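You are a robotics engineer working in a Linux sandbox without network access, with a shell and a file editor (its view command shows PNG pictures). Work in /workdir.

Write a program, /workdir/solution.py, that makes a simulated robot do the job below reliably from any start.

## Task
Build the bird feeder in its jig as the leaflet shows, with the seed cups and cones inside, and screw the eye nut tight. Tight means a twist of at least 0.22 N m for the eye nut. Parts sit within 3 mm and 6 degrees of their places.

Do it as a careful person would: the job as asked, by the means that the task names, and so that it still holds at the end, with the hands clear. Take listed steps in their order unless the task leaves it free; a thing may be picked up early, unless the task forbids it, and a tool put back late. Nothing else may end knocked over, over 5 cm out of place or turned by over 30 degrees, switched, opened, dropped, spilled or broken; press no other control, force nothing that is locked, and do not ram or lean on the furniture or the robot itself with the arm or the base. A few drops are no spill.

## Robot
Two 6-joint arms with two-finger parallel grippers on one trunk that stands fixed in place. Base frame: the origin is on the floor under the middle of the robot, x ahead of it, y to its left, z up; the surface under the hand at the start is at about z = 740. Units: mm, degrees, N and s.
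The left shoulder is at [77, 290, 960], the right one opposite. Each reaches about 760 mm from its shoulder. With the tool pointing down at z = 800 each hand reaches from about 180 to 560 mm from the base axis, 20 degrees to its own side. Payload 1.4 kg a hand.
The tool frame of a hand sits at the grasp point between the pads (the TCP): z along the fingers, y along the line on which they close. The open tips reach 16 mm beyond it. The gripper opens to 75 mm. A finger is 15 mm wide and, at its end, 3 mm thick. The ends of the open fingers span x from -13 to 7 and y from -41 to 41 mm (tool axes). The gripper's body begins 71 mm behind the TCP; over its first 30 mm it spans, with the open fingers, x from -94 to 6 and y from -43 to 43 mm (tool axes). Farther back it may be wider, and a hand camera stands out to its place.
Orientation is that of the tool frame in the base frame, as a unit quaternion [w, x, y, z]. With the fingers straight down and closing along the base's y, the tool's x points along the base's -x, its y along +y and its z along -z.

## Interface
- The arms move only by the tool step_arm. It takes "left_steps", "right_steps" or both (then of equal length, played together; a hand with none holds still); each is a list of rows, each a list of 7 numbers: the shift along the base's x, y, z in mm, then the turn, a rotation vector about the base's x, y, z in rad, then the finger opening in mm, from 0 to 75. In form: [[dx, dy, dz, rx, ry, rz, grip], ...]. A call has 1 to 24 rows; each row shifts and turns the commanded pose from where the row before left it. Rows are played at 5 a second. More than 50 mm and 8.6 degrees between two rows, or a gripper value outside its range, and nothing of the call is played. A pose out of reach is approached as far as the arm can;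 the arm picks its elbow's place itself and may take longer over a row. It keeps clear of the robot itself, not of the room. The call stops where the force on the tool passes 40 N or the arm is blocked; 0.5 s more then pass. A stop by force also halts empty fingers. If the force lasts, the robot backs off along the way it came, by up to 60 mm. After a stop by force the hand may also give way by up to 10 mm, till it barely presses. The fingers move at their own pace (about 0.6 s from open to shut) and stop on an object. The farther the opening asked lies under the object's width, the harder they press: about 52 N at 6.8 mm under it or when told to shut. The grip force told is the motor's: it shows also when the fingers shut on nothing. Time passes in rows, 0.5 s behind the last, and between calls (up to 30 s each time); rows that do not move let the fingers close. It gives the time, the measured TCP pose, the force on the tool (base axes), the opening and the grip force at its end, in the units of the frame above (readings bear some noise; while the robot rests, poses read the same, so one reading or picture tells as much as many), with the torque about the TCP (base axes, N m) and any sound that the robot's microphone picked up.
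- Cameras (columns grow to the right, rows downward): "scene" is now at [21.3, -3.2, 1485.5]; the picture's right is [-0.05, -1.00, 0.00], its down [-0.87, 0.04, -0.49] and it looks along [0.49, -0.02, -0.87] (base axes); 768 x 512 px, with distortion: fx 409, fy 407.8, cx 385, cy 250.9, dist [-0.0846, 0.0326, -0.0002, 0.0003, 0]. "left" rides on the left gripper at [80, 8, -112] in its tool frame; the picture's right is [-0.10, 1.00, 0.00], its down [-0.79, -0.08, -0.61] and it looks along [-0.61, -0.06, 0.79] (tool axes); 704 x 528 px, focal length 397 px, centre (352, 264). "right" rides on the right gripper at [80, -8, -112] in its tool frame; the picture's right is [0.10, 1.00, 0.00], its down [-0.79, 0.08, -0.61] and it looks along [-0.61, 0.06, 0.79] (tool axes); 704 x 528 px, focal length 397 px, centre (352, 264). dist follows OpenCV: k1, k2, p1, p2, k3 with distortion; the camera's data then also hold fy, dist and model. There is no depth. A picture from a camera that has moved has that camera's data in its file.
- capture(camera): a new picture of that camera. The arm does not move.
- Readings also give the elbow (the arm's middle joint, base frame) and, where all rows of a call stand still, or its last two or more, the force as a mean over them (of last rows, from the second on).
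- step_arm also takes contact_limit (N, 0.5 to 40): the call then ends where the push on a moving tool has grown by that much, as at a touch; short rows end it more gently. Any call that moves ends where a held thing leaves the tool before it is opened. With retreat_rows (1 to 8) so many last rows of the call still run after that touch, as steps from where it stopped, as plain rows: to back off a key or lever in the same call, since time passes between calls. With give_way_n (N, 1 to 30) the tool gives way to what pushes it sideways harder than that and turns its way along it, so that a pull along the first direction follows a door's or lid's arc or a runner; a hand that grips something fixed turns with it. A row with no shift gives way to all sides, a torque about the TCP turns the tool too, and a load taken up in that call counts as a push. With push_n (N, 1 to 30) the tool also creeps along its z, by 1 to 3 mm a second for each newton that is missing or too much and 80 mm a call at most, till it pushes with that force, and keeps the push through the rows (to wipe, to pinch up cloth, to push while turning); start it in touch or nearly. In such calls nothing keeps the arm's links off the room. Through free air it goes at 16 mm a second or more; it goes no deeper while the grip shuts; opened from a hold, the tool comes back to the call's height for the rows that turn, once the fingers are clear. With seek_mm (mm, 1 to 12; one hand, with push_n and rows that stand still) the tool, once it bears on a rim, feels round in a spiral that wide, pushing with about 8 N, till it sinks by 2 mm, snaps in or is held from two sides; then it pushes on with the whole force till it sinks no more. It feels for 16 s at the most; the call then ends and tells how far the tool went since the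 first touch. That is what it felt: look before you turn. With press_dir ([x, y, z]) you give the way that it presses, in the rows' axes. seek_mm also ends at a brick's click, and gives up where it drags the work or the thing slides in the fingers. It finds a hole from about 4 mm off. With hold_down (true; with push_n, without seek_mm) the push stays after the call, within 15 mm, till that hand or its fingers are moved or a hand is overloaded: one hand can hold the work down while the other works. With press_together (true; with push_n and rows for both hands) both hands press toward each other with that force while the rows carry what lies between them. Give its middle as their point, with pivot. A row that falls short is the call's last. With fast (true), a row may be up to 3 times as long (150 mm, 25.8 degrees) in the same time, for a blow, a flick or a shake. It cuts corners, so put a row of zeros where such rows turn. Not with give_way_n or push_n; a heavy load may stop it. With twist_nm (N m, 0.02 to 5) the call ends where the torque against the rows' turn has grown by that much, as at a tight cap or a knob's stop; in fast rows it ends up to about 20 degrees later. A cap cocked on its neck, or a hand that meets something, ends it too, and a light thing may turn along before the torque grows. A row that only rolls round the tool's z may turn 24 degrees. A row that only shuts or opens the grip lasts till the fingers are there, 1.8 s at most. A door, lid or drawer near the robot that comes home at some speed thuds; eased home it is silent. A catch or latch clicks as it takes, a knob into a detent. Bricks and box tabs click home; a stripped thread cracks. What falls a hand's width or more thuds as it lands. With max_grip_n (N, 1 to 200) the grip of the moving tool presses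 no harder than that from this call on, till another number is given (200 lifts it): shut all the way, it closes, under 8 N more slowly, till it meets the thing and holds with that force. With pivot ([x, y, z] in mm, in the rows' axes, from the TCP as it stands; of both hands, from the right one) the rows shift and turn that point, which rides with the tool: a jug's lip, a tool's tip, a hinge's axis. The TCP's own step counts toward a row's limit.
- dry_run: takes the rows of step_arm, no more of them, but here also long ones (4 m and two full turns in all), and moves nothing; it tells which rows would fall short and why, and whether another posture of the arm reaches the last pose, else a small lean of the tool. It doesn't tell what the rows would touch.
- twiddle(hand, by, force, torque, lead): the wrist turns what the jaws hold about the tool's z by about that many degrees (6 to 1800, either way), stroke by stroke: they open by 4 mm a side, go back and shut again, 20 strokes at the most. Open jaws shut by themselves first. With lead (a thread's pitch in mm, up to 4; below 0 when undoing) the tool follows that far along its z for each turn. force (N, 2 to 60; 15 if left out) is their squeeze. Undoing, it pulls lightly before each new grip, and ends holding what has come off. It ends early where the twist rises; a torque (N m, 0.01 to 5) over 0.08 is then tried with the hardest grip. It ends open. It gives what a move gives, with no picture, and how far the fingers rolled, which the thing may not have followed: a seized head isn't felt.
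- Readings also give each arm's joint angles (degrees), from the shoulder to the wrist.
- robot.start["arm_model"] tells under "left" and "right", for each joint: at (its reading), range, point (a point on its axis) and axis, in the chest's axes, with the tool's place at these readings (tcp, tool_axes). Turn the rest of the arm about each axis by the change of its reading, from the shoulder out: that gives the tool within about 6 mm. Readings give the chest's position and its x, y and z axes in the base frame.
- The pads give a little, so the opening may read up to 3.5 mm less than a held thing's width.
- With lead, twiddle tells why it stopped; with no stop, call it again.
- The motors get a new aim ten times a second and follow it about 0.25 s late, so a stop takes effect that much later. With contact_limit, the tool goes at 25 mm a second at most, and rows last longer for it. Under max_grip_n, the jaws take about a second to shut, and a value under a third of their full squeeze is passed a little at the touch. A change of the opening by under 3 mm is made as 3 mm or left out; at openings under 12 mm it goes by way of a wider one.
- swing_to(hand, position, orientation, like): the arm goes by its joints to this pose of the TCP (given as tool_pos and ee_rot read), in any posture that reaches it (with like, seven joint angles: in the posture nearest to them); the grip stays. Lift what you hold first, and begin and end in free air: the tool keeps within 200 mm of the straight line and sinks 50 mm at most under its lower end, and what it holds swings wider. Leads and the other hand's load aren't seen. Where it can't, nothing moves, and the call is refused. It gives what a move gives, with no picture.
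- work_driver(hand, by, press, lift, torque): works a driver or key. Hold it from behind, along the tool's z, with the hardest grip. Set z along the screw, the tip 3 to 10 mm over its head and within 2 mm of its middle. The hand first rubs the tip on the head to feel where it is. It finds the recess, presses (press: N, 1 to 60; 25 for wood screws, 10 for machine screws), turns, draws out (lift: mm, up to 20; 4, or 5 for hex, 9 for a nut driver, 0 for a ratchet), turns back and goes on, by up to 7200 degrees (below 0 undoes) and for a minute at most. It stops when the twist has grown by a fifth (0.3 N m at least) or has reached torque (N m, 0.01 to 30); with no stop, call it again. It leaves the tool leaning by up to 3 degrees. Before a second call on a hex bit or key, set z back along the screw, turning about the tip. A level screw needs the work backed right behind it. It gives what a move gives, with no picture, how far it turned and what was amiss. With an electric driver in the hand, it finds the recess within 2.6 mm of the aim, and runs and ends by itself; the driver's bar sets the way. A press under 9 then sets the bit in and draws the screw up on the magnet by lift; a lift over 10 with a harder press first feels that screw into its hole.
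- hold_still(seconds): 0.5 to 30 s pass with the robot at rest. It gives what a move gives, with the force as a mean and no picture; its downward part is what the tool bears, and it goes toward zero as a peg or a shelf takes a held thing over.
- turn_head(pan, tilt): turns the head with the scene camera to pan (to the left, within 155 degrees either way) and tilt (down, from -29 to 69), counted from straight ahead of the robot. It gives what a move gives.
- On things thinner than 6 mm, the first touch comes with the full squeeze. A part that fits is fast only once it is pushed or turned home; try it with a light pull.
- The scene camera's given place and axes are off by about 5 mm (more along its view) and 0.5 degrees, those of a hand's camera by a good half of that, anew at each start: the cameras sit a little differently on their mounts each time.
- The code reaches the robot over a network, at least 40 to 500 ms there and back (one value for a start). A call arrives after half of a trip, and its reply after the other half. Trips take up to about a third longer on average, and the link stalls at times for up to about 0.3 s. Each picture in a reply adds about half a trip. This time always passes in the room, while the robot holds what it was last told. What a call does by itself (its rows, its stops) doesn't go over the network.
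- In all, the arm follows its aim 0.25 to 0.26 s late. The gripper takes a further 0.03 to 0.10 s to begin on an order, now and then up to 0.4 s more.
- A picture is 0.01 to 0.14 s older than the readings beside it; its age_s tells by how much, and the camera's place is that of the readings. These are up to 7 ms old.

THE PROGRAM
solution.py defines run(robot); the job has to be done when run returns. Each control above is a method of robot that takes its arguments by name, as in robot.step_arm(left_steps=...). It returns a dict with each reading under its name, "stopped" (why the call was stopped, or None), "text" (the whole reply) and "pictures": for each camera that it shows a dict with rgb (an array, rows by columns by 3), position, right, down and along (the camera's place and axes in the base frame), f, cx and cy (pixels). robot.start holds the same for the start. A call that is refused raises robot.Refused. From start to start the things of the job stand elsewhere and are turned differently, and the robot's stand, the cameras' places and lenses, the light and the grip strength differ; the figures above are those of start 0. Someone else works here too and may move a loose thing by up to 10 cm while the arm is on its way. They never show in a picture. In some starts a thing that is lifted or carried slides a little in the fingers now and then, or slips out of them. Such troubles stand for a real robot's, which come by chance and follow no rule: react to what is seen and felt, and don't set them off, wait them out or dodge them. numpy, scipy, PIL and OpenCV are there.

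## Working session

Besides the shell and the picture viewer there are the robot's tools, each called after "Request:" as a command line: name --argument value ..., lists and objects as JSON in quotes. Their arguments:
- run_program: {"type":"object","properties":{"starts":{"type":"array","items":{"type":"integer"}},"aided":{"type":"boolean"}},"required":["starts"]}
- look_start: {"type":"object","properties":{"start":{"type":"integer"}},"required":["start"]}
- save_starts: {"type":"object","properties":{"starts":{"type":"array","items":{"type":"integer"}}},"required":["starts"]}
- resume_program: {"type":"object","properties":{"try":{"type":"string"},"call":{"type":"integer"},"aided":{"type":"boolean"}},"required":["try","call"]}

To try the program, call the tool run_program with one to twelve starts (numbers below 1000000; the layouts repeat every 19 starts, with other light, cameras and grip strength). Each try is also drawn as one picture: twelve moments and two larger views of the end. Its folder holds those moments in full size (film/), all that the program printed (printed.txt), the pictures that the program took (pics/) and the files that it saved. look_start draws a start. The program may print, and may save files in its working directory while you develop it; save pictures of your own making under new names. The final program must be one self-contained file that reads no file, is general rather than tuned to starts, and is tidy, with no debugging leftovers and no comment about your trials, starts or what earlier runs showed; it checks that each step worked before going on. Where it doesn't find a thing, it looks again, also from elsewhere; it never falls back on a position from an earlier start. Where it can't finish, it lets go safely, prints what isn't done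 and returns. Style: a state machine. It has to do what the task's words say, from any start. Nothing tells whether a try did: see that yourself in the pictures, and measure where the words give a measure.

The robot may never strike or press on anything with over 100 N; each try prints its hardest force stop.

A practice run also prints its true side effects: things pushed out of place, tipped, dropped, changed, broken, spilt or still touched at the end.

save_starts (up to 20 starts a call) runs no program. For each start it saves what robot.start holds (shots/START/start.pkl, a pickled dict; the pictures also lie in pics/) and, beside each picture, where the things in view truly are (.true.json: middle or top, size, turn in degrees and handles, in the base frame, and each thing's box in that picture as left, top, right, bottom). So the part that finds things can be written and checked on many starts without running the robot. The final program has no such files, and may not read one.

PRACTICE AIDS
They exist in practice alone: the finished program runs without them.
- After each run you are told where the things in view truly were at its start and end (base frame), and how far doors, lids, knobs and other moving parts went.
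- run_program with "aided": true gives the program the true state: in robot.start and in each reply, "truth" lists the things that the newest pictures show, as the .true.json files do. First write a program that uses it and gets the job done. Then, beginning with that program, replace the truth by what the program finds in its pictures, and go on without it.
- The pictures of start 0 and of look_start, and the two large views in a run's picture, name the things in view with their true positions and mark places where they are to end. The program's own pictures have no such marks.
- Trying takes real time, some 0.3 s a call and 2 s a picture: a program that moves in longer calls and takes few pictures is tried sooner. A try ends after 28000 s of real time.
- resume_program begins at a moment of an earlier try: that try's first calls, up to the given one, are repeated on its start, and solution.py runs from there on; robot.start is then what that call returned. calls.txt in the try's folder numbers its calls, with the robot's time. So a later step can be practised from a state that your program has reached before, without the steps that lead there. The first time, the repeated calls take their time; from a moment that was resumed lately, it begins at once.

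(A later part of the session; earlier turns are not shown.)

```bash
cd /workdir; wc -l src/*.py dev/hook.py dev/x11.py; cat dev/mk.sh; cat dev/x11.py; cat dev/hook.py
```

```text
   103 src/a_head.py
   169 src/b_shapes.py
   123 src/c_arm.py
   196 src/d_kit.py
   202 src/e_drive.py
   246 src/f_vision.py
   315 src/g_find.py
   278 src/g_world.py
   377 src/h_plan.py
   471 src/i_hands.py
   334 src/j_build.py
    93 dev/hook.py
     4 dev/x11.py
  2911 total
#!/bin/bash
cd /workdir; cat "$@" > solution.py; python3 -c "
import runpy; g=runpy.run_path('solution.py'); assert 'run' in g; print('ok')"; python3 -m pyflakes solution.py 2>/dev/null | grep -i undefined; true
def main(robot):
    b = Builder(robot)
    wrap('reach_nut', snap); wrap('run_down', snap); wrap('tighten', snap); wrap('survey', snap)
    b.run(b.wake)


# ---- development only
import pickle, time, traceback, resource
np.set_printoptions(precision=2, suppress=True, linewidth=220)
import builtins, os
def print(*a, loud=None, flush=None):
    text = ' '.join(map(str, a))
    if os.path.exists("dev/hook.py"): return builtins.print(text)
    with open('notes.txt', 'a') as f: f.write(text + '\n')
    if loud or text.startswith(('Not done', 'The bird', 'Traceback', 'wall')): builtins.print(text[:300] if not text.startswith('Trace') else text)
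LOG = {'calls': [], 'looks': [], 'snaps': {}}
WALL = {}
class Rec:
    def __init__(s, robot): s._r = robot; s.start = robot.start; s.Refused = robot.Refused; s.n = 0; s.last = robot.start
    def __getattr__(s, name):
        def f(**k):
            t = time.time(); r = getattr(s._r, name)(**k); s.n += 1; WALL[name] = WALL.get(name, 0) + time.time() - t
            if 'left_tool_pos' in r: s.last = r
            LOG['calls'].append((s.n, name, k, {a: b for a, b in r.items() if a != 'pictures'}))
            if r.get('stopped'): print('   [%d] stopped:' % s.n, r['stopped'])
            elif 'out of reach' in r.get('text', ''): print('   [%d] OUT OF REACH' % s.n)
            if 'heard:' in r.get('text', ''): print('   [%d] heard:' % s.n, r['text'].split('heard:')[1][:60].strip())
            return r
        return f
def note(*a): print('   ' + ' '.join(str(np.round(x, 1)) if isinstance(x, (np.ndarray, float)) else str(x) for x in a))
def tell(self, tag):
    e = self.errors()
    note(tag, (e[0] if not self.seat.reach else e.ravel()), 'tilt', axes_along(self.way).T @ twist_between(self.home, self.part.pose)[3:] * 57.3, 'F', self.arm.force)
Fitting.tell = tell
_capture = World.capture
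def capture(self, camera):
    v = _capture(self, camera); v.n = self.robot.n; v.camera = camera; return v
World.capture = capture
_look = World.look
VERBOSE = True
def look(self, arms, part=None, hoped=()):
    before = {a: a.camera() for a in arms}; pre = part and (part.holder.pose @ part.in_hand if part.holder else part.pose)
    out = _look(self, arms, part, hoped); views = self.views
    txt = ''
    for k, (a, v) in enumerate(views.items()):
        e = twist_between(before[a][0], v.pose)
        txt += ' %s#%d d%.1f/%.1f' % (a.hand[0], v.n, np.linalg.norm(e[:3]), np.degrees(np.linalg.norm(e[3:])))
    if part: txt += ' | %s s%.2f' % (np.round(twist_between(pre, part.pose) * [1, 1, 1, 57.3, 57.3, 57.3], 1), self.support)
    if VERBOSE: print('      look' + txt)
    LOG['looks'].append(dict(views=[(v.n, v.camera, v.pose) for v in views.values()], kit=self.kit,
        parts=[(p.kind.name, p.pose, p is part) for p in self.parts], arms={a.hand: (a.q, a.pose, a.width, a.mount, a.state.copy()) for a in self.drive.arms},
        before={a.hand: before[a][:2] for a in arms}))
    return out
World.look = look
_best_guess = best_guess
def best_guess(*a):
    s, p = _best_guess(*a); p.score = s; return s, p
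def dump(): pickle.dump(LOG, open('log.pkl', 'wb'))
def run(robot):
    t = time.time()
    try: main(Rec(robot))
    except Exception: print(traceback.format_exc())
    print('wall %.0f' % (time.time() - t), {k: round(v) for k, v in WALL.items()}, 'cpu %.0f' % time.process_time(), 'MB', resource.getrusage(0).ru_maxrss // 1024)
    dump()
KINDS = {k.name: k for k in (PERCH, CUP, CONE, GABLE, RAIL, BEAM, SLAT, BOARD, BEAD, NUT)}
SEATS = [s for step in LEAFLET_STEPS for s in step]
def snapshot(w):
    return pickle.dumps(dict(n=w.robot.n, kit=w.kit, arms=[dict(a.__dict__) for a in w.drive.arms], extra=w.tints, missing=[k.name for k in w.missing],
        parts=[dict(p.__dict__, shape=None, kind=p.kind.name, seat=p.seat and SEATS.index(p.seat) + 1, holder=p.holder and p.holder.hand) for p in w.parts]))
def restore(w, blob):
    S = pickle.loads(blob); w.set_kit(S['kit']); w.robot.n = S['n']; w.tints = S['extra']; w.missing = [KINDS[k] for k in S['missing']]
    for a, d in zip(w.drive.arms, S['arms']):
        if len(d['state']) == 21:
            s = d.pop('state'); d.pop('cov'); a.state = np.r_[s[:6] - sag(d['q']), np.zeros(12), s[12:15], 0, 0, 0, s[15:]]; a.cov = a.cov.copy(); a.cov[:6, :6] /= 9; a.cov[18:21, 18:21] /= 9
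        a.__dict__.update(d)
    w.parts = []
    for d in S['parts']:
        k = KINDS[d['kind']]; p = Part(k.shape, d['pose']); p.__dict__.update(d, shape=k.shape, kind=k, seat=d['seat'] and SEATS[d['seat'] - 1], holder=d['holder'] and w.drive.arms[HANDS.index(d['holder'])]); p.gripped = p.in_hand if p.gripped is None else p.gripped; w.parts.append(p)
def where(w, p): return (inverse(w.kit) @ p.pose)[:3, 3].round().astype(int)
def wrap(name, before=None, after=None):
    old = getattr(Builder, name)
    def new(self, *a):
        t = time.process_time()
        if before: before(self)
        out = old(self, *a)
        if after: after(self, out, time.process_time() - t)
        return out
    new.__name__ = name; setattr(Builder, name, new)
def snap(b): LOG['snaps'][b.robot.n] = snapshot(b.world)
def planned(b, out, t):
    if out is None or out.__name__ in ('make_way', 'choose', 'reach_nut'): return
    leg = b.leg; h = leg.first if out.__name__ == 'take' else leg.second
    note('==' if out.__name__ == 'take' else '--', out.__name__, b.part.kind.name, where(b.world, b.part), 'for', SEATS.index(b.seat), 'call', b.robot.n, 'cost %.1f' % leg.cost, h.arm.hand,
         'g', h.grasp[:3, 3], 'z', leg.first.pose[:3, 2], leg.second.pose[:3, 2], 'stop', leg.second.stop, 'sl %.0f' % slack(h.arm.joints(leg.second.pose)),
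         'BLOCKER' if b.blocked else 'HANDOVER' if leg.taker else '' if leg.second is leg.last else 'RELAY', '%.0fs' % t)
wrap('choose', snap, planned); wrap('make_way', None, planned); wrap('carry', snap, planned)
wrap('search', None, lambda b, out, t: note('survey', [(p.kind.name[-5:], round(float(getattr(p, 'score', 0)), 1), *map(int, where(b.world, p)), round(np.degrees(np.arccos(p.pose[2, 2].clip(-1, 1))))) for p in b.world.strays()], 'missing', [k.name for k in b.world.missing], '%.0fs' % t))
```

```bash
cd /workdir; cat src/j_build.py
```

```text
# ---------------------------------------------------------------- the job

def survey_pose(target):
    x = 0.5 * target[0] + 110
    tilt = np.degrees(np.arctan2(target[0] - x + 95, 380)) - 20
    return shift(x, target[1], 980) @ turn(Y, 180 - tilt)


class Builder:
    """The state machine; each state does one thing and returns the next state."""

    MOST_TROUBLES, MOST_ROUNDS, MOST_STROKES = 8, 30, 70

    def __init__(self, robot):
        self.robot = robot
        self.drive = Drive(robot)
        self.world = World(robot, self.drive)
        self.hands = Hands(self.drive, self.world)
        self.seat = self.part = self.leg = self.fitting = self.screwing = self.blocked = self.just_seen = None
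        self.scans, self.troubles, self.rounds, self.tight = [], 0, 0, False

    def run(self, state):
        while state:
            try:
                state = state()
            except (Trouble, self.robot.Refused) as trouble:
                print(f"Trouble: {trouble}.")
                self.troubles += 1
                if self.leg:
                    self.leg.first.arm.handicap += 0.7
                state = self.recover if self.troubles <= self.MOST_TROUBLES else self.finish

    def open_seats(self):
        taken = [part.seat for part in self.world.parts]
        return [seat for step in LEAFLET_STEPS for seat in step if seat not in taken]

    # ---- finding things

    def wake(self):
        self.hands.park_both()
        for pan, tilt in ((0, 60), (0, 52), (15, 60), (-15, 60), (0, 68)):
            if self.world.find_kit(self.world.capture("scene")):
                for arm in self.drive.arms:
                    self.world.calibrate_mount(arm)
                return self.survey
            self.robot.turn_head(pan=pan, tilt=tilt)
        print("The jig was not found.")
        return self.finish

    def table_places(self, step):
        places = apply(self.world.kit, np.array(list(itertools.product(range(-215, 160, step), range(-560, 560, step), [0]))))
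        floor = self.world.floor()
        return np.c_[places[:, :2], floor.heights[floor.cells(places)] + 10]

    def scan_from(self, arm):
        self.world.look([arm])
        self.scans.append(self.world.scan(self.world.views[arm], arm.hand))

    def survey(self):
        """Looks over the whole table."""
        world, hands = self.world, self.hands
        hands.park_both()
        view = world.capture("scene")
        view.cov = spread(8, 1.5)
        world.locate(view, world.bodies())
        self.scans = [world.scan(view, "scene")]
        for arm, x in itertools.product(self.drive.arms, (-110, 100)):
            if hands.try_go(arm, survey_pose(apply(world.kit, np.array([x, -SIDE[arm.hand] * 280, 0])))):
                self.scan_from(arm)
        world.confirm(self.scans)
        return self.search

    def search(self):
        """Looks for the missing parts in the pictures; then also from nearby, where one may be or least has been seen."""
        world, places, visited = self.world, self.table_places(20), np.zeros((0, 3))
        for attempt in range(10):
            guess = world.take_stock(self.scans, self.table_places(5), 1 + 8 * (attempt % 2))
            if not world.missing:
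                break
            neighbours = np.linalg.norm(places[:, None, :2] - places[:, :2], axis=2) < 70
            unseen = neighbours @ np.exp(-2 * sum(scan.sharpness(places) for scan in self.scans))
            targets = ([apply(guess.pose, guess.shape.centre)] if guess else []) + list(places[np.argsort(-unseen)])
            target = next(each for each in targets if np.linalg.norm(visited - each, axis=1).min(initial=np.inf) > 60)
            visited = np.vstack([visited, target])
            for arm in self.drive.arms[::1 if target[1] > 0 else -1]:
                if self.hands.watch(arm, target + SPHERE[:40] * (30, 30, 4), Z, distances=(230, 300, 380)):
                    self.scan_from(arm)
                    break
        self.scans = []
        return self.choose

    # ---- planning

    def grasps(self, kind):
        """The grasps of a kind; after troubles their costs are blurred, so that another one gets its turn."""
        poses, widths, costs = kind.grasps
        return [poses, widths, costs + 1.5 * self.troubles * RNG.random(len(costs))]

    def source(self, part, room):
        """Where a part is taken; after troubles the fingers may graze what it lies on."""
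        corners = apply(part.pose, part.shape.corners)
        pose = moved(part.pose, np.clip(room.ground(corners) - corners[:, 2].min(), 0, 3) * Z)
        spot = Spot(room, part.kind, self.grasps(part.kind), [pose], part.way, max(part.travel, 6))
        spot.need -= 0.5 * min(self.troubles, 3)
        return spot

    def target(self, room, grasps):
        seat, kit = self.seat, self.world.kit
        nose = shift(*seat.nose)
        poses = [kit @ seat.pose @ nose @ turn(X, -roll) @ turn(Z, spin) @ inverse(nose) for roll in seat.rolls for spin in seat.spins]
        costs = np.repeat(0.25 * np.abs(seat.rolls), len(seat.spins))
        return Spot(room, seat.kind, grasps, poses, kit[:3, :3] @ seat.way, seat.travel, (4, 2), seat.stops, costs)

    def free_places(self, part, rests=None):
        """Where the part can be laid without being in the way of the perches or of the part that it has blocked."""
        kit = self.world.kit
        kept = [Body(PERCH.shape, kit @ moved(seat.pose, -40 * seat.way)) for seat in self.open_seats() if seat.kind is PERCH]
        places = self.world.floor([part], kept).free_places(part.kind, rests or part.kind.rests, kit)
        return [(cost + self.rounds * RNG.random(), pose) for cost, pose in places
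                if not self.blocked or self.nearness(self.blocked, Body(part.shape, pose)) > 20]

    def nearness(self, leg, body):
        return min(hold.nearness(self.seat.kind.shape, body) for hold in (leg.first, leg.last))

    def candidates(self):
        """The loose parts that suit the seat, the nearest to the jig first.

        That one is the only choice if it lies on the jig, or is a slat, which the growing roof would shut in.
        """
        offsets = {part: abs((inverse(self.world.kit) @ part.pose)[:2, 3]).max()
                   for part in self.world.loose() if part.kind is self.seat.kind}
        parts = sorted(offsets, key=offsets.get)
        return parts[:1] if parts and (offsets[parts[0]] < 110 or parts[0].kind is SLAT and self.troubles < 3) else parts

    def detour(self, part, source, room, target):
        """A first leg for a part that no hand can bring straight to its seat: to the other hand, or to the mat."""
        arms = self.drive.arms
        finders = (lambda: best_relay(arms, source, room, self.free_places(part), target),
                   lambda: best_handover(arms, source, room, target))
        return next(filter(None, (finder() for finder in finders[::-1 if part.kind.long else 1])), None)

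    def choose(self):
        """Picks the next seat of the leaflet, and the part and hold that suit it best."""
        world, arms, seats = self.world, self.drive.arms, self.open_seats()
        if not seats:
            return self.reach_nut
        if seats[0] is not self.seat:
            self.seat, self.troubles, self.rounds = seats[0], 0, 0
            arms[0].handicap = arms[1].handicap = 0.0
        self.count_round()
        self.blocked, self.leg, world.margin = None, None, 3.0 / (1 + self.troubles)
        parts = self.candidates()
        if not parts:
            raise Trouble(f"no {self.seat.kind.name} is in sight")
        target = self.target(world.room(None, parts if len(parts) == 1 else ()), self.grasps(self.seat.kind))
        for part in parts:
            leg = best_transfer(arms, self.source(part, world.room(None, [part])), target, self.leg.cost - 5 if self.leg else 22)
            if leg:
                self.part, self.leg = part, leg
        return self.take if self.leg and self.leg.cost < 9 else self.make_way

    def make_way(self):
        """Plans as if no other part lay about; if one is then in the way, it is put aside first."""
        world, arms, direct = self.world, self.drive.arms, self.leg
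        rooms = [world.room(None, [part, *world.strays()]) for part in self.candidates()]
        options = [(part, self.source(part, room), room) for part, room in zip(self.candidates(), rooms)]
        target = self.target(rooms[0], self.grasps(self.seat.kind))
        finders = (lambda part, source, room: best_transfer(arms, source, target, direct.cost - 4 if direct else 22),
                   lambda part, source, room: self.detour(part, source, room, target),
                   lambda part, source, room: best_relay(arms, source, room, self.free_places(part)))
        plans = ((finder(*option), option[0]) for finder in finders[:1 if direct else 3] for option in options)
        leg, part = next((plan for plan in plans if plan[0]), (direct, self.part))
        if not leg:
            for part, _, _ in options:
                if self.troubles % 2 and part in world.strays():
                    world.lose(part)
            raise Trouble(f"no way was found to take the {self.seat.kind.name}")
        blockers = [other for other in world.strays() if other is not part and self.nearness(leg, other) < world.margin + 1]
        if leg is direct or not blockers:
            self.leg, self.part = leg, part
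            return self.take
        self.blocked = leg
        for blocker in blockers:
            room = world.room(None, [blocker])
            aside = best_relay(arms, self.source(blocker, room), room, self.free_places(blocker))
            if aside:
                self.leg, self.part = aside, blocker
                return self.take
        self.blocked = None
        if not direct:
            raise Trouble(f"the {blockers[0].kind.name} is in the way and can't be moved")
        return self.take

    def count_round(self):
        self.rounds += 1
        if self.rounds > self.MOST_ROUNDS:
            self.troubles = self.MOST_TROUBLES
            raise Trouble(f"the {self.seat.kind.name} gets no nearer to its seat")

    def carry(self):
        """Decides where the part in hand goes next, as it is truly held."""
        self.count_round()
        part, arms = self.part, self.drive.arms
        room = self.world.room(None, [part])
        held, self.leg = InHand(part, arms), None
        if not self.blocked and self.troubles % 3 != 2:
            self.leg = best_transfer(arms, held, self.target(room, held.grasps), 40)
            if self.leg:
                return self.fit
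            self.leg = self.detour(part, held, room, self.target(room, self.grasps(part.kind)))
        self.leg = self.leg or self.way_down(part)
        return self.hand_over if self.leg.taker else self.set_down

    def way_down(self, part):
        """A leg that ends with a held part on the mat; if it can't be laid in a way that it rests in, then as it hangs."""
        arms, room = self.drive.arms, self.world.room(None, [part])
        for rests in (part.kind.rests, [frame(axes=part.pose[:3, :3])]):
            leg = best_relay(arms, InHand(part, arms), room, self.free_places(part, rests))
            if leg:
                return leg
        raise Trouble(f"the {part.kind.name} can't be put anywhere as it is held")

    # ---- doing

    def take(self):
        hold, noted = self.leg.first, self.part.pose
        if self.part in self.world.strays() and self.part is not self.just_seen:
            self.hands.inspect(self.part, hold.arm)
            self.just_seen = self.part
            if max(gap(noted, self.part.pose)) > 6:
                return self.choose
        if not self.hands.grasp(self.part, hold):
            self.drive.set_grip(hold.arm, AJAR)
            return self.choose
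        self.hands.lift(self.part, hold)
        return self.carry

    def hand_over(self):
        self.hands.hand_over(self.part, self.leg.second, self.leg.taker)
        return self.carry

    def set_down(self):
        self.hands.set_down(self.part, self.leg.second)
        self.troubles += self.troubles % 3 == 2
        return self.choose

    def fit(self):
        part, hold = self.part, self.leg.second
        eyes = self.hands.bring(part, hold, self.world.kit[:3, :3] @ self.seat.way)
        self.hands.see(eyes, part)
        if part.kind is CUP:
            self.world.sort_ends(part)
        if max(gap(hold.grasp, inverse(part.in_hand))) > 4 or not self.hands.has_room(part, hold):
            return self.carry
        self.fitting = Fitting(self.hands, part, self.seat, hold, eyes)
        self.fitting.run()
        part.travel, part.way = self.seat.travel, self.fitting.way
        self.hands.let_go(part, hold)
        return self.check

    def check(self):
        if not self.fitting.seated():
            raise Trouble(f"the {self.part.kind.name} is not quite in its seat")
        self.drive.set_grip(self.fitting.arm, AJAR)
        print(f"Put in: {self.part.kind.name}.")
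        return self.choose

    def reach_nut(self):
        nut = next(part for part in self.world.parts if part.kind is NUT)
        self.screwing = Screwing(self.hands, nut)
        self.screwing.approach()
        return self.run_down

    def run_down(self):
        if self.screwing.strokes > self.MOST_STROKES:
            raise Trouble("the eye nut does not come down the rod")
        return self.run_down if self.screwing.run_down() else self.tighten

    def tighten(self):
        if not self.screwing.tighten():
            return self.run_down
        if self.screwing.height() > NUT_HOME + 3:
            raise Trouble("the eye nut binds before it is down")
        self.tight = True
        print("The eye nut is tight.")
        return self.finish

    # ---- ending

    def back_out(self, arm):
        """Gets a hand into free air; it keeps the part that it holds."""
        part = self.hands.held(arm)
        if part and arm.width < EMPTY:
            self.world.lose(part)
        elif not part and arm.grip == 0:
            self.drive.set_grip(arm, arm.width + 14)
        self.hands.leave(arm)
        if not self.hands.held(arm):
            self.drive.set_grip(arm, AJAR)

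    def recover(self):
        """Goes on from what the hands still hold, or else from a new look at the table."""
        for arm in self.drive.arms:
            self.back_out(arm)
        return self.carry if self.part and self.part.holder else self.survey if self.world.kit is not None else self.wake

    def lay_aside(self, arm):
        part = self.hands.held(arm)
        if part:
            self.hands.set_down(part, self.way_down(part).second)

    def lower(self, arm):
        """Lowers a part that could not be laid aside till it touches, and opens the hand."""
        part = self.hands.held(arm)
        if part:
            self.hands.exits[arm] = [arm.pose]
            with contextlib.suppress(Trouble):
                self.drive.line(arm, moved(arm.pose, (TABLE_HEIGHT - arm.pose[2, 3]) * Z), contact_limit=10)
            self.world.lose(part)
            self.back_out(arm)

    def finish(self):
        """Leaves the hands empty and clear of the feeder, and tells what is not done."""
        self.blocked = None
        for action, arm in itertools.product((self.back_out, self.lay_aside, self.lower, self.hands.park, self.hands.park), self.drive.arms):
            try:
                action(arm)
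            except (Trouble, self.robot.Refused) as trouble:
                print(f"Trouble: {trouble}.")
        left = [f"put in the {seat.kind.name}" for seat in self.open_seats()] + ["tighten the eye nut"] * (not self.tight)
        print("Not done: " + "; ".join(left) + "." if left else "The bird feeder is built.")
        return None
```

```bash
cd /workdir; cat src/i_hands.py
```

```text
# ---------------------------------------------------------------- the hands' moves

def axes_along(way):
    first = unit(np.cross(Y, way))
    return np.array([first, np.cross(way, first), way]).T


class Hands:
    """Moves that keep clear of what the world holds."""

    def __init__(self, drive, world):
        self.drive, self.world = drive, world
        self.exits = {arm: [] for arm in drive.arms}

    def held(self, arm):
        return next((part for part in self.world.parts if part.holder is arm), None)

    def load(self, arm):
        part = self.held(arm)
        return part and (part.shape, part.in_hand)

    def try_go(self, arm, pose):
        room, load = self.world.room(arm), self.load(arm)
        postures = room.clearance(arm, pose, arm.width, load) >= 2 and route(room, arm, arm.joints(pose), arm.width, load)
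        if postures:
            self.drive.sweep(arm, postures)
        return bool(postures)

    def park(self, arm):
        return any(abs(arm.q - q).max() < 4 or self.try_go(arm, arm.pose_at(q)) for q in PARKED)

    def park_both(self):
        return [self.park(arm) for arm in self.drive.arms * 2]

    def go(self, arm, pose, *coming):
        """Brings the tool to the pose; the other arm makes room for that and for the poses that are to come."""
        other = self.drive.other(arm)
        crowded = Room([], (), arm_skin(other, other.pose, other.width))
        if min(crowded.clearance(arm, goal, 75, self.load(arm)) for goal in (pose, *coming)) < FREE or not self.try_go(arm, pose):
            if not (self.park(other) and self.try_go(arm, pose) or self.park_both() and self.try_go(arm, pose)):
                raise Trouble("no way was found for the arm")

    def watch(self, arm, points, side, ignore=(), coming=(), **span):
        """Puts the hand where its camera sees most of the points, best along the side; returns whether it is there."""
        target = points.mean(0)
        poses = np.vstack([viewpoints(arm, target, **span), arm.pose[None]])
        cameras, q = poses @ arm.mount, arm.joints(poses)
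        sight = target - cameras[:, :3, 3]
        bound = (1.5 * (1 - abs(unit(sight) @ side)) ** 2 + np.linalg.norm(sight, axis=1) / 200 + np.exp(-slack(q) / 8)
                 + np.linalg.norm(q - arm.q, axis=1) / 300 + RNG.random(len(q)) * 0.1)
        bound[-1] -= 0.4
        bound[(poses[:, 2, :3] @ HAND_HULL.T).min(1) + poses[:, 2, 3] < OVER_STRAYS] = np.inf
        room = self.world.room(arm, coming=coming)
        hiders = [body for body in self.world.bodies()[:-2] if body not in ignore]
        other = self.drive.other(arm)
        hiders.append(Body(gripper(round(other.width)), coming[-1] if coming else other.pose))
        costs = np.full(len(poses), np.inf)
        for k in np.argsort(bound):
            if bound[k] >= costs.min() or np.isfinite(costs).sum() > 60:
                break
            if room.clearance(arm, poses[k], arm.width) >= FREE:
                seen = in_picture(cameras[k], points, hiders + [Body(gripper(round(arm.width), False), poses[k])])
                costs[k] = bound[k] - 2 * np.log(seen.mean() + 1e-3)
        return any(k == len(poses) - 1 or self.try_go(arm, poses[k]) for k in np.argsort(costs)[:3] if costs[k] < 9)

    def see(self, arms, part, hoped=()):
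        if part.holder and part.holder.width < EMPTY:
            raise Trouble(f"the {part.kind.name} has slipped out")
        if not self.world.look(arms, part, hoped):
            raise Trouble(f"the {part.kind.name} is not seen where it should be")

    def leave(self, arm):
        """Goes back out of a tight place the way that was noted for it."""
        while self.exits[arm]:
            self.drive.line(arm, *self.exits[arm], pace=7)
            self.exits[arm] = []

    def see_where(self, eyes, part, again=False):
        """Looks at a part that is to be grasped; the eye nut may lie rolled round its axis."""
        if not part.holder:
            self.world.expect_resting(part)
            part.cov = part.cov / (1 + 2 * again)
        rolls = (-50, -25, 25, 50) if part.kind is NUT and not part.holder and not again else ()
        self.see(eyes, part, [part.pose @ turn(Z, roll) for roll in rolls])

    def inspect(self, part, arm):
        """Looks at a part that lies about from a safe height, since it may have been moved; at a cup, for its seeds too."""
        for eye in (arm, self.drive.other(arm)):
            if self.watch(eye, apply(part.pose, part.shape.skin[::5]), part.pose[:3, 2] if part.kind is CUP else Z, [part]):
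                self.see_where([eye], part)
                if part.kind is not CUP or self.world.sort_ends(part):
                    return

    def reach(self, part, hold):
        """Brings the open fingers round the part; returns the grasp on it, or None if it lies too far off for this hold."""
        drive, arm, giver = self.drive, hold.arm, part.holder
        grasp = hold.grasp if giver else inverse(part.pose) @ hold.pose
        back, eyes, share = twist_between(hold.pose, hold.empty_out), [arm, giver] if giver else [arm], 1.0
        if not giver:
            self.go(arm, hold.empty_out, hold.pose)
        elif not self.try_go(arm, hold.empty_out):
            raise Trouble("no way was found for the second hand")
        drive.set_grip(arm, hold.opening)
        self.exits[arm] = [hold.empty_out]
        while share > 0.3 and not self.world.shows(arm, part):
            share *= 0.7
            self.world.look([arm])
            drive.line(arm, nudged(hold.pose, back * share), contact_limit=15)
        self.see_where(eyes, part)
        goal = part.pose @ grasp
        mm, degrees = gap(goal, hold.pose)
        if mm > 3 or degrees > 3:
            room = self.world.room(None, [part])
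            if mm > 15 or degrees > 15 or min(room.clearance(arm, nudged(goal, back * k / 4), hold.opening) for k in range(5)) < 0:
                self.leave(arm)
                return None
        self.exits[arm] = [nudged(goal, back)]
        drive.line(arm, nudged(goal, back * share), nudged(goal, back * 6 / np.linalg.norm(back[:3])), contact_limit=15)
        self.see_where(eyes, part, again=True)
        for rows in (4, 2, 2, 2):
            drive.settle(arm, part.pose @ grasp, rows)
            if np.linalg.norm((inverse(arm.pose) @ part.pose @ grasp)[:3, 3] / (2.2, 2.5, 1.3)) < 1:
                break
        return grasp

    def grasp(self, part, hold):
        """Takes hold of a part; returns False if it lies too far off for this hold."""
        arm, grasp = hold.arm, self.reach(part, hold)
        if grasp is None:
            return False
        offset = twist_between(np.eye(4), inverse(arm.pose) @ part.pose @ grasp)
        self.drive.set_grip(arm, 0, max_grip_n=part.kind.squeeze)
        note("shut", offset * [1, 1, 1, 57, 57, 57], arm.width, hold.width, arm.force)
        if not max(hold.width - 5, EMPTY) < arm.width < hold.width + 3:
            self.drive.set_grip(arm, hold.opening)
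            raise Trouble(f"the fingers missed the {part.kind.name}")
        part.grip(arm, nudged(np.eye(4), offset * (1, 0, 1, 0, 1, 0)) @ inverse(grasp))
        self.exits[arm] = []
        return True

    def lift(self, part, hold):
        arm = part.holder
        self.exits[arm] = [nudged(arm.pose, twist_between(hold.pose, hold.corner)), hold.outside(arm.pose, True)]
        part.travel, part.way = 0.0, -Z
        self.leave(arm)
        self.see([arm], part)

    def let_go(self, part, hold):
        """Opens the fingers round a part that rests or is held by the other hand, and draws the hand back."""
        arm = hold.arm
        self.drive.relax(arm)
        self.world.refresh()
        if part.holder is arm:
            part.holder = None
        self.exits[arm] = [hold.outside(arm.pose, False)]
        self.drive.set_grip(arm, hold.opening)
        self.leave(arm)

    def hand_over(self, part, giver, taker):
        self.go(giver.arm, giver.pose)
        if self.grasp(part, taker):
            self.let_go(part, giver)
            self.see([taker.arm, giver.arm], part)
        idle = self.drive.other(part.holder)
        self.drive.set_grip(idle, AJAR)
        self.park(idle)

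    def bring(self, part, hold, way):
        """Carries a held part to just before its place; returns the arms whose cameras see it there."""
        arm, other = hold.arm, self.drive.other(hold.arm)
        self.go(arm, hold.loaded_out, hold.pose)
        before = hold.corner @ part.in_hand
        side = unit(np.cross(way, (arm.pose @ arm.mount)[:3, 3] - before[:3, 3]))
        watched = self.watch(other, apply(before, part.shape.skin[::5]), side, [part], (hold.pose, hold.corner))
        return [arm, other] if watched else [arm]

    def has_room(self, part, hold):
        """Whether the hand, as the part is now known to sit in it, can bring it to the hold's place."""
        room, arm = self.world.room(None, [part]), hold.arm
        return room.clearance(arm, hold.part @ inverse(part.in_hand), arm.width) > -1.8

    def set_down(self, part, hold):
        arm = hold.arm
        self.go(arm, hold.loaded_out, hold.pose)
        self.exits[arm] = [arm.pose]
        for height in (12, 4):
            self.world.look([arm], part)
            self.drive.line(arm, moved(hold.part, height * Z) @ inverse(part.in_hand), contact_limit=15)
        self.drive.glide(arm, moved(hold.part, -2 * Z) @ inverse(part.in_hand), 5)
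        self.let_go(part, hold)
        part.pose = moved(hold.part, -hold.stop * Z)
        self.see_where([arm], part)
        self.drive.set_grip(arm, AJAR)


class Fitting:
    """Leads a part into its seat, and measures how far it is from home."""

    def __init__(self, hands, part, seat, hold, eyes):
        self.hands, self.drive, self.world = hands, hands.drive, hands.world
        self.part, self.seat, self.hold, self.eyes, self.arm = part, seat, hold, eyes, hold.arm
        self.way = self.world.kit[:3, :3] @ seat.way
        self.home = moved(hold.part, self.way * hold.stop)
        self.nose = apply(self.world.kit @ seat.pose, np.array(seat.nose, float))
        self.feet = self.nose + np.outer(SIGNS, (self.world.kit @ seat.pose)[:3, 0]) * seat.reach

    def tool(self, short, offset=np.zeros(6)):
        """The tool's pose with the part that far short of home, and off by a twist about its nose."""
        pose = nudged(self.home, lever(self.home[:3, 3] - self.nose) @ offset)
        return moved(pose, -self.way * short) @ inverse(self.part.in_hand)

    def errors(self):
        """For the two feet, how far they are from home: across the way twice, and along it."""
        self.world.refresh()
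        return (apply(self.part.pose @ inverse(self.home), self.feet) - self.feet) @ axes_along(self.way)

    def short(self):
        return -self.errors()[:, 2].min()

    def aside(self, mm):
        """The twist that moves the feet across the way in two directions, and against each other, by so many mm."""
        return np.r_[axes_along(self.way)[:, :2] @ mm[:2], self.way * mm[2] / max(self.seat.reach, 60)]

    def push(self, force):
        """The strain with which the hand pushes the part along its way."""
        return self.arm.strain(self.nose - self.way * self.short(), self.way * force)

    def rub(self, gate, radius):
        """Sets the part on the rim, and rubs it round in a spiral so that it may drop in."""
        rows = np.arange(44)
        angles = RNG.uniform(0, 2 * np.pi, 2) + RNG.choice(SIGNS) * np.outer(rows, (0.62, 0.4))
        sizes = radius * np.interp(rows, (0, 6, 36, 43), (0, 0.3, 1, 0.2))
        offsets = sizes[:, None] * np.c_[np.cos(angles[:, 0]), np.sin(angles[:, 0]), 0.5 * np.sin(angles[:, 1])]
        shorts = gate + np.interp(rows, (0, 8, 43), (2, -1.5, -2.5))
        self.drive.rub(self.arm, [self.tool(short, self.aside(offset)) for short, offset in zip(shorts, offsets)],
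                       np.outer((rows / 8).clip(0, 1), self.push(2)))

    def past(self, gate):
        """Whether the part is seen to be well past the gate."""
        self.hands.see(self.eyes, self.part)
        self.tell("seen ")
        return self.short() < gate - 2.2

    def enter(self, gate):
        """Gets the part past a gate; where it meets the rim instead, it is lifted and tried again."""
        depth = max(gate - 4.5, self.hold.stop - 1)
        for attempt in range(12):
            if attempt:
                self.drive.settle(self.arm, self.tool(gate + 3), 3)
            self.hands.see(self.eyes, self.part)
            if not self.hands.has_room(self.part, self.hold) or attempt and np.linalg.norm(self.arm.force) > 15:
                raise Trouble(f"the hand has no room to put in the {self.part.kind.name}")
            self.drive.settle(self.arm, self.tool(gate + 2.5), int(abs(self.short() - gate - 2.5) / 3) + 2)
            self.tell("hover")
            if attempt % 3:
                self.rub(gate, min(2 + 0.4 * attempt, 4.5))
                self.tell("rub  ")
            self.drive.glide(self.arm, self.tool(depth), 3 if attempt % 3 else 8, self.push(1.5))
            self.tell("down ")
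            if self.short() < gate - 1 and self.past(gate):
                return
        raise Trouble(f"the {self.part.kind.name} did not go in")

    def advance(self, goal, beyond=0.0):
        """Leads the part on till it is that far short of home; the less it moves, the more it is pushed and jiggled."""
        force = 0.0
        while force < 15 and self.short() > goal + 1.2:
            short = self.short()
            step = min(short - goal + beyond, 3 if force else 14)
            self.drive.glide(self.arm, self.tool(short - step, self.aside(RNG.normal(0, force / 12, 3))), int(step / 2) + 2, self.push(force))
            self.tell("push %.0f" % force)
            if short - self.short() < 0.5 * min(step, short - goal):
                force += 3 + force / 4
        if force:
            self.drive.glide(self.arm, self.tool(self.short()))

    def regrip(self):
        """Takes a part that is partly in farther back, so that the hand can push it the rest of the way."""
        arm, part = self.arm, self.part
        self.drive.relax(arm)
        self.drive.set_grip(arm, self.hold.opening)
        goal = moved(arm.pose, -self.way * (self.hold.stop + 1))
        for _ in range(3):
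            self.drive.settle(arm, goal, 4)
            if gap(arm.pose, goal)[0] < 1.5:
                break
        self.drive.set_grip(arm, 0)
        part.grip(arm, inverse(arm.pose) @ part.pose)
        self.hands.see(self.eyes, part)

    def run(self):
        arm, seat, stop = self.arm, self.seat, self.hold.stop
        before = self.tool(seat.travel + 5 + 0.03 * seat.reach)
        self.hands.exits[arm] = [before, arm.pose]
        self.drive.line(arm, before, contact_limit=15)
        for gate in seat.gates:
            if gate < seat.travel:
                self.advance(gate + 4)
            if gate > stop and self.short() > gate - 2.2:
                self.enter(gate)
        if stop and abs(self.way[2]) < 0.5:
            self.advance(stop)
            if not self.past(seat.travel - 8):
                raise Trouble(f"the {self.part.kind.name} sticks on its way in")
            self.regrip()
            stop = 0
        self.advance(stop, 0.0 if stop else 1.5)
        if not stop:
            self.drive.glide(arm, self.tool(-0.5), 2, self.push(4))
            self.tell("home ")

    def misfit(self):
        """Looks how far a part that has been let go is from its seat, as a share of what is allowed."""
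        part = self.part
        part.cov = spread(1.5, 3 if part.kind is SLAT else 1.5)
        self.hands.see(self.eyes, part, [self.nearest_home()])
        self.home = self.nearest_home()
        part.pose = blend(self.home, spread(3, 4), part.pose, part.cov)
        self.tell("END  ")
        middles = [apply(pose, part.shape.centre) for pose in (part.pose, self.home)]
        return max(self.short() / 2.4, np.linalg.norm(middles[0] - middles[1]) / 3.2, gap(part.pose, self.home)[1] / 5.5)

    def nearest_home(self):
        part = self.part
        home = min((self.world.kit @ self.seat.pose @ twin for twin in part.kind.twins), key=lambda pose: gap(pose, part.pose)[1])
        return unspun(home, part.pose) if part.kind.round or part.kind is NUT else home

    def press(self):
        """Pushes a part that has been let go home with the tips of the shut fingers; returns whether they could get there."""
        arm, drive, room = self.arm, self.drive, self.world.room(self.arm, [self.part])
        skin, tool = apply(self.home, self.part.shape.skin), self.home @ inverse(self.part.in_hand)
        backs = [moved(tool, -self.way * distance) for distance in np.arange(0, 80, 0.5)]
        touch = next((pose for pose in backs if gripper(0).distance(apply(inverse(pose), skin)).min() > 0), backs[-1])
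        over, outside = moved(touch, -self.way * (self.short() + 8)), arm.pose
        if (min(room.clearance(arm, pose, 0) for pose in (touch, over)) < 0
                or not passable(self.world.room(arm), arm, arm.q, arm.joints(over), 0, None, 3)):
            return False
        drive.set_grip(arm, 0)
        self.hands.exits[arm] = [over, outside]
        drive.sweep(arm, [arm.joints(over)], 12)
        self.world.look([arm])
        drive.settle(arm, over)
        drive.glide(arm, moved(touch, self.way), 8, arm.strain(apply(touch, 16 * Z), 6 * self.way))
        note("pressed", twist_between(touch, arm.pose)[:3] @ axes_along(self.way), arm.force)
        self.hands.leave(arm)
        drive.set_grip(arm, self.hold.opening)
        self.part.pose = nudged(self.part.pose, twist_between(self.part.pose, self.home) / 2)
        return True

    def seated(self):
        """Whether the part that has been let go is in its seat, if need be after pressing it; it is then noted there."""
        part = self.part
        for presses in range(3):
            misfit = self.misfit()
            if misfit < (0.55, 0.8, 1)[presses] or presses == 2 or misfit > 5 or part.kind not in PRESSABLE or not self.press():
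                break
        if misfit < 1:
            part.seat, part.pose, part.traced = self.seat, self.home, part.kind is not CONE
        return misfit < 1


class Screwing:
    """Turns the eye nut down the rod in strokes: the leaning hand swings round the rod, lets go and swings back.

    TIGHT is the twist to be read at the wrist; it allows for the joints' friction.
    """

    OPENING, LIGHT_GRIP, TIGHT = 50, 15, 0.5

    def __init__(self, hands, nut):
        self.hands, self.drive, self.world, self.nut = hands, hands.drive, hands.world, nut
        self.arm, self.lean, self.first, self.last = self.plan()
        self.azimuth, self.strokes = (self.first + self.last) / 2, 0

    def height(self):
        return (inverse(self.world.kit) @ self.nut.pose)[2, 3]

    def spin(self):
        return np.degrees(np.arctan2(*(inverse(self.world.kit) @ self.nut.pose)[1::-1, 0]))

    def tool(self, lean, azimuth, height):
        return self.world.kit @ shift(z=height + EYE) @ turn(Z, azimuth) @ turn(Y, 180 - lean) @ shift(1, 0, -7.5)

    def plan(self):
        """The arm, its lean, and the azimuths between which it swings."""
        room, azimuths, options = self.world.room(None, [self.nut]), np.arange(-140, 141, 10), []
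        for arm, lean in itertools.product(self.drive.arms, range(20, 70, 5)):
            tools = np.array([[self.tool(lean, azimuth, height) for azimuth in azimuths] for height in (ROD_TOP, NUT_HOME)])
            costs = stretch(slack(arm.joints(tools)).min(0) - 4) + (lean / 45) ** 2
            costs += [cramp(room.clearance(arm, tool, self.OPENING) - 5) if cost < 9 else 0 for tool, cost in zip(tools[1], costs)]
            options += [(costs[k:k + count + 1].max() + 15 / count, arm, lean, azimuths[k + count], azimuths[k])
                        for count in (9, 18) for k in range(len(azimuths) - count)]
        cost, *choice = min(options, key=lambda option: option[0])
        if cost > 15:
            raise Trouble("no hand can turn the eye nut")
        return choice

    def see(self):
        """Looks at the nut; returns by how many degrees it is off from where the hand has turned it."""
        expected, self.nut.cov = self.spin(), spread(0.7, (1.5, 1.5, 7))
        self.hands.see([self.arm], self.nut, [self.nut.pose @ turn(Z, angle) for angle in range(30, 180, 30)])
        note("nut", (inverse(self.world.kit) @ self.nut.pose)[:3, 3], self.spin(), expected)
        self.nut.pose = self.world.kit @ shift(z=self.height()) @ turn(Z, self.spin())
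        return abs((self.spin() - expected + 90) % 180 - 90)

    def swing(self, end, pace, sink=0.0, **options):
        """Swings the hand to an azimuth, by pace degrees a row."""
        count = int(abs(end - self.azimuth) / pace) + 3
        speed = np.minimum(np.minimum(np.arange(1, count + 1), np.arange(count, 0, -1)) / 3, 1)
        tools = [self.tool(self.lean, self.azimuth + share * (end - self.azimuth), self.height() - sink)
                 for share in np.cumsum(speed) / speed.sum()]
        try:
            self.drive.follow(self.arm, self.arm.joints(np.array(tools)), **options)
        finally:
            self.azimuth = end + np.degrees(twist_between(tools[-1], self.arm.pose)[5])
            self.hands.exits[self.arm] = [self.arm.pose @ shift(z=-35)]

    def approach(self):
        arm, goal = self.arm, self.tool(self.lean, self.azimuth, self.height())
        self.hands.park(self.drive.other(arm))
        out = self.world.room(arm).way_out(arm, goal, (-goal[:3, 2], -goal[:3, 2] * (1, 1, 0.3)), self.OPENING, None, 0)
        self.drive.set_grip(arm, self.OPENING)
        self.hands.go(arm, goal @ shift(z=-35) if out is None else out)
        self.see()
        self.hands.exits[arm] = [arm.pose]
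        self.drive.line(arm, self.tool(self.lean, self.azimuth, self.height()), contact_limit=15)

    def take_hold(self, squeeze):
        """Swings back till the pads meet the eye squarely, flat or across, and shuts them."""
        start = self.first + 8 - (self.first + 8 - self.spin()) % 90
        self.swing(start, 8)
        if self.strokes % 4 == 0 or squeeze > self.LIGHT_GRIP:
            self.drive.settle(self.arm, self.tool(self.lean, start, self.height()))
        self.drive.set_grip(self.arm, 0, max_grip_n=squeeze)
        self.strokes += 1
        note("shut", self.arm.width, self.arm.force, self.arm.moment * 100)
        if self.arm.width < EMPTY:
            raise Trouble("the fingers missed the eye nut")
        return start

    def let_go(self, start):
        """Opens the fingers after a stroke that began at this azimuth; returns how far the nut has stayed behind."""
        note("turned", self.azimuth - start, self.arm.width, self.arm.force, self.arm.moment * 100)
        self.nut.pose = self.nut.pose @ turn(Z, self.azimuth - start) @ shift(z=THREAD_PITCH * (self.azimuth - start) / 360)
        self.drive.relax(self.arm)
        self.drive.set_grip(self.arm, self.OPENING)
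        return self.see()

    def run_down(self):
        """One stroke with a grip too light to harm the thread; returns whether the nut still runs freely."""
        start = self.take_hold(self.LIGHT_GRIP)
        try:
            self.swing(self.last, 6, 0.6, twist_nm=0.2)
            free = self.arm.moment[2] < 0.22
        except Trouble:
            free = False
        return self.let_go(start) < 12 and free

    def tighten(self):
        """One stroke with the hardest grip, in steps too small to strip the thread; returns whether the nut is tight."""
        start = aim = self.take_hold(200)
        while self.arm.moment[2] < self.TIGHT and aim > self.last - 8:
            aim -= 0.7 + (self.TIGHT - self.arm.moment[2]) / STIFFNESS[3:].max()
            self.drive.follow(self.arm, [self.arm.joints(self.tool(self.lean, aim, self.height()))] * 2)
            self.azimuth = aim + np.degrees(twist_between(self.tool(self.lean, aim, self.height()), self.arm.pose)[5])
            note("tighten", aim, self.azimuth, self.arm.width, self.arm.force, self.arm.moment * 100)
        tight = self.arm.moment[2] >= self.TIGHT
        self.let_go(start)
        return tight
```

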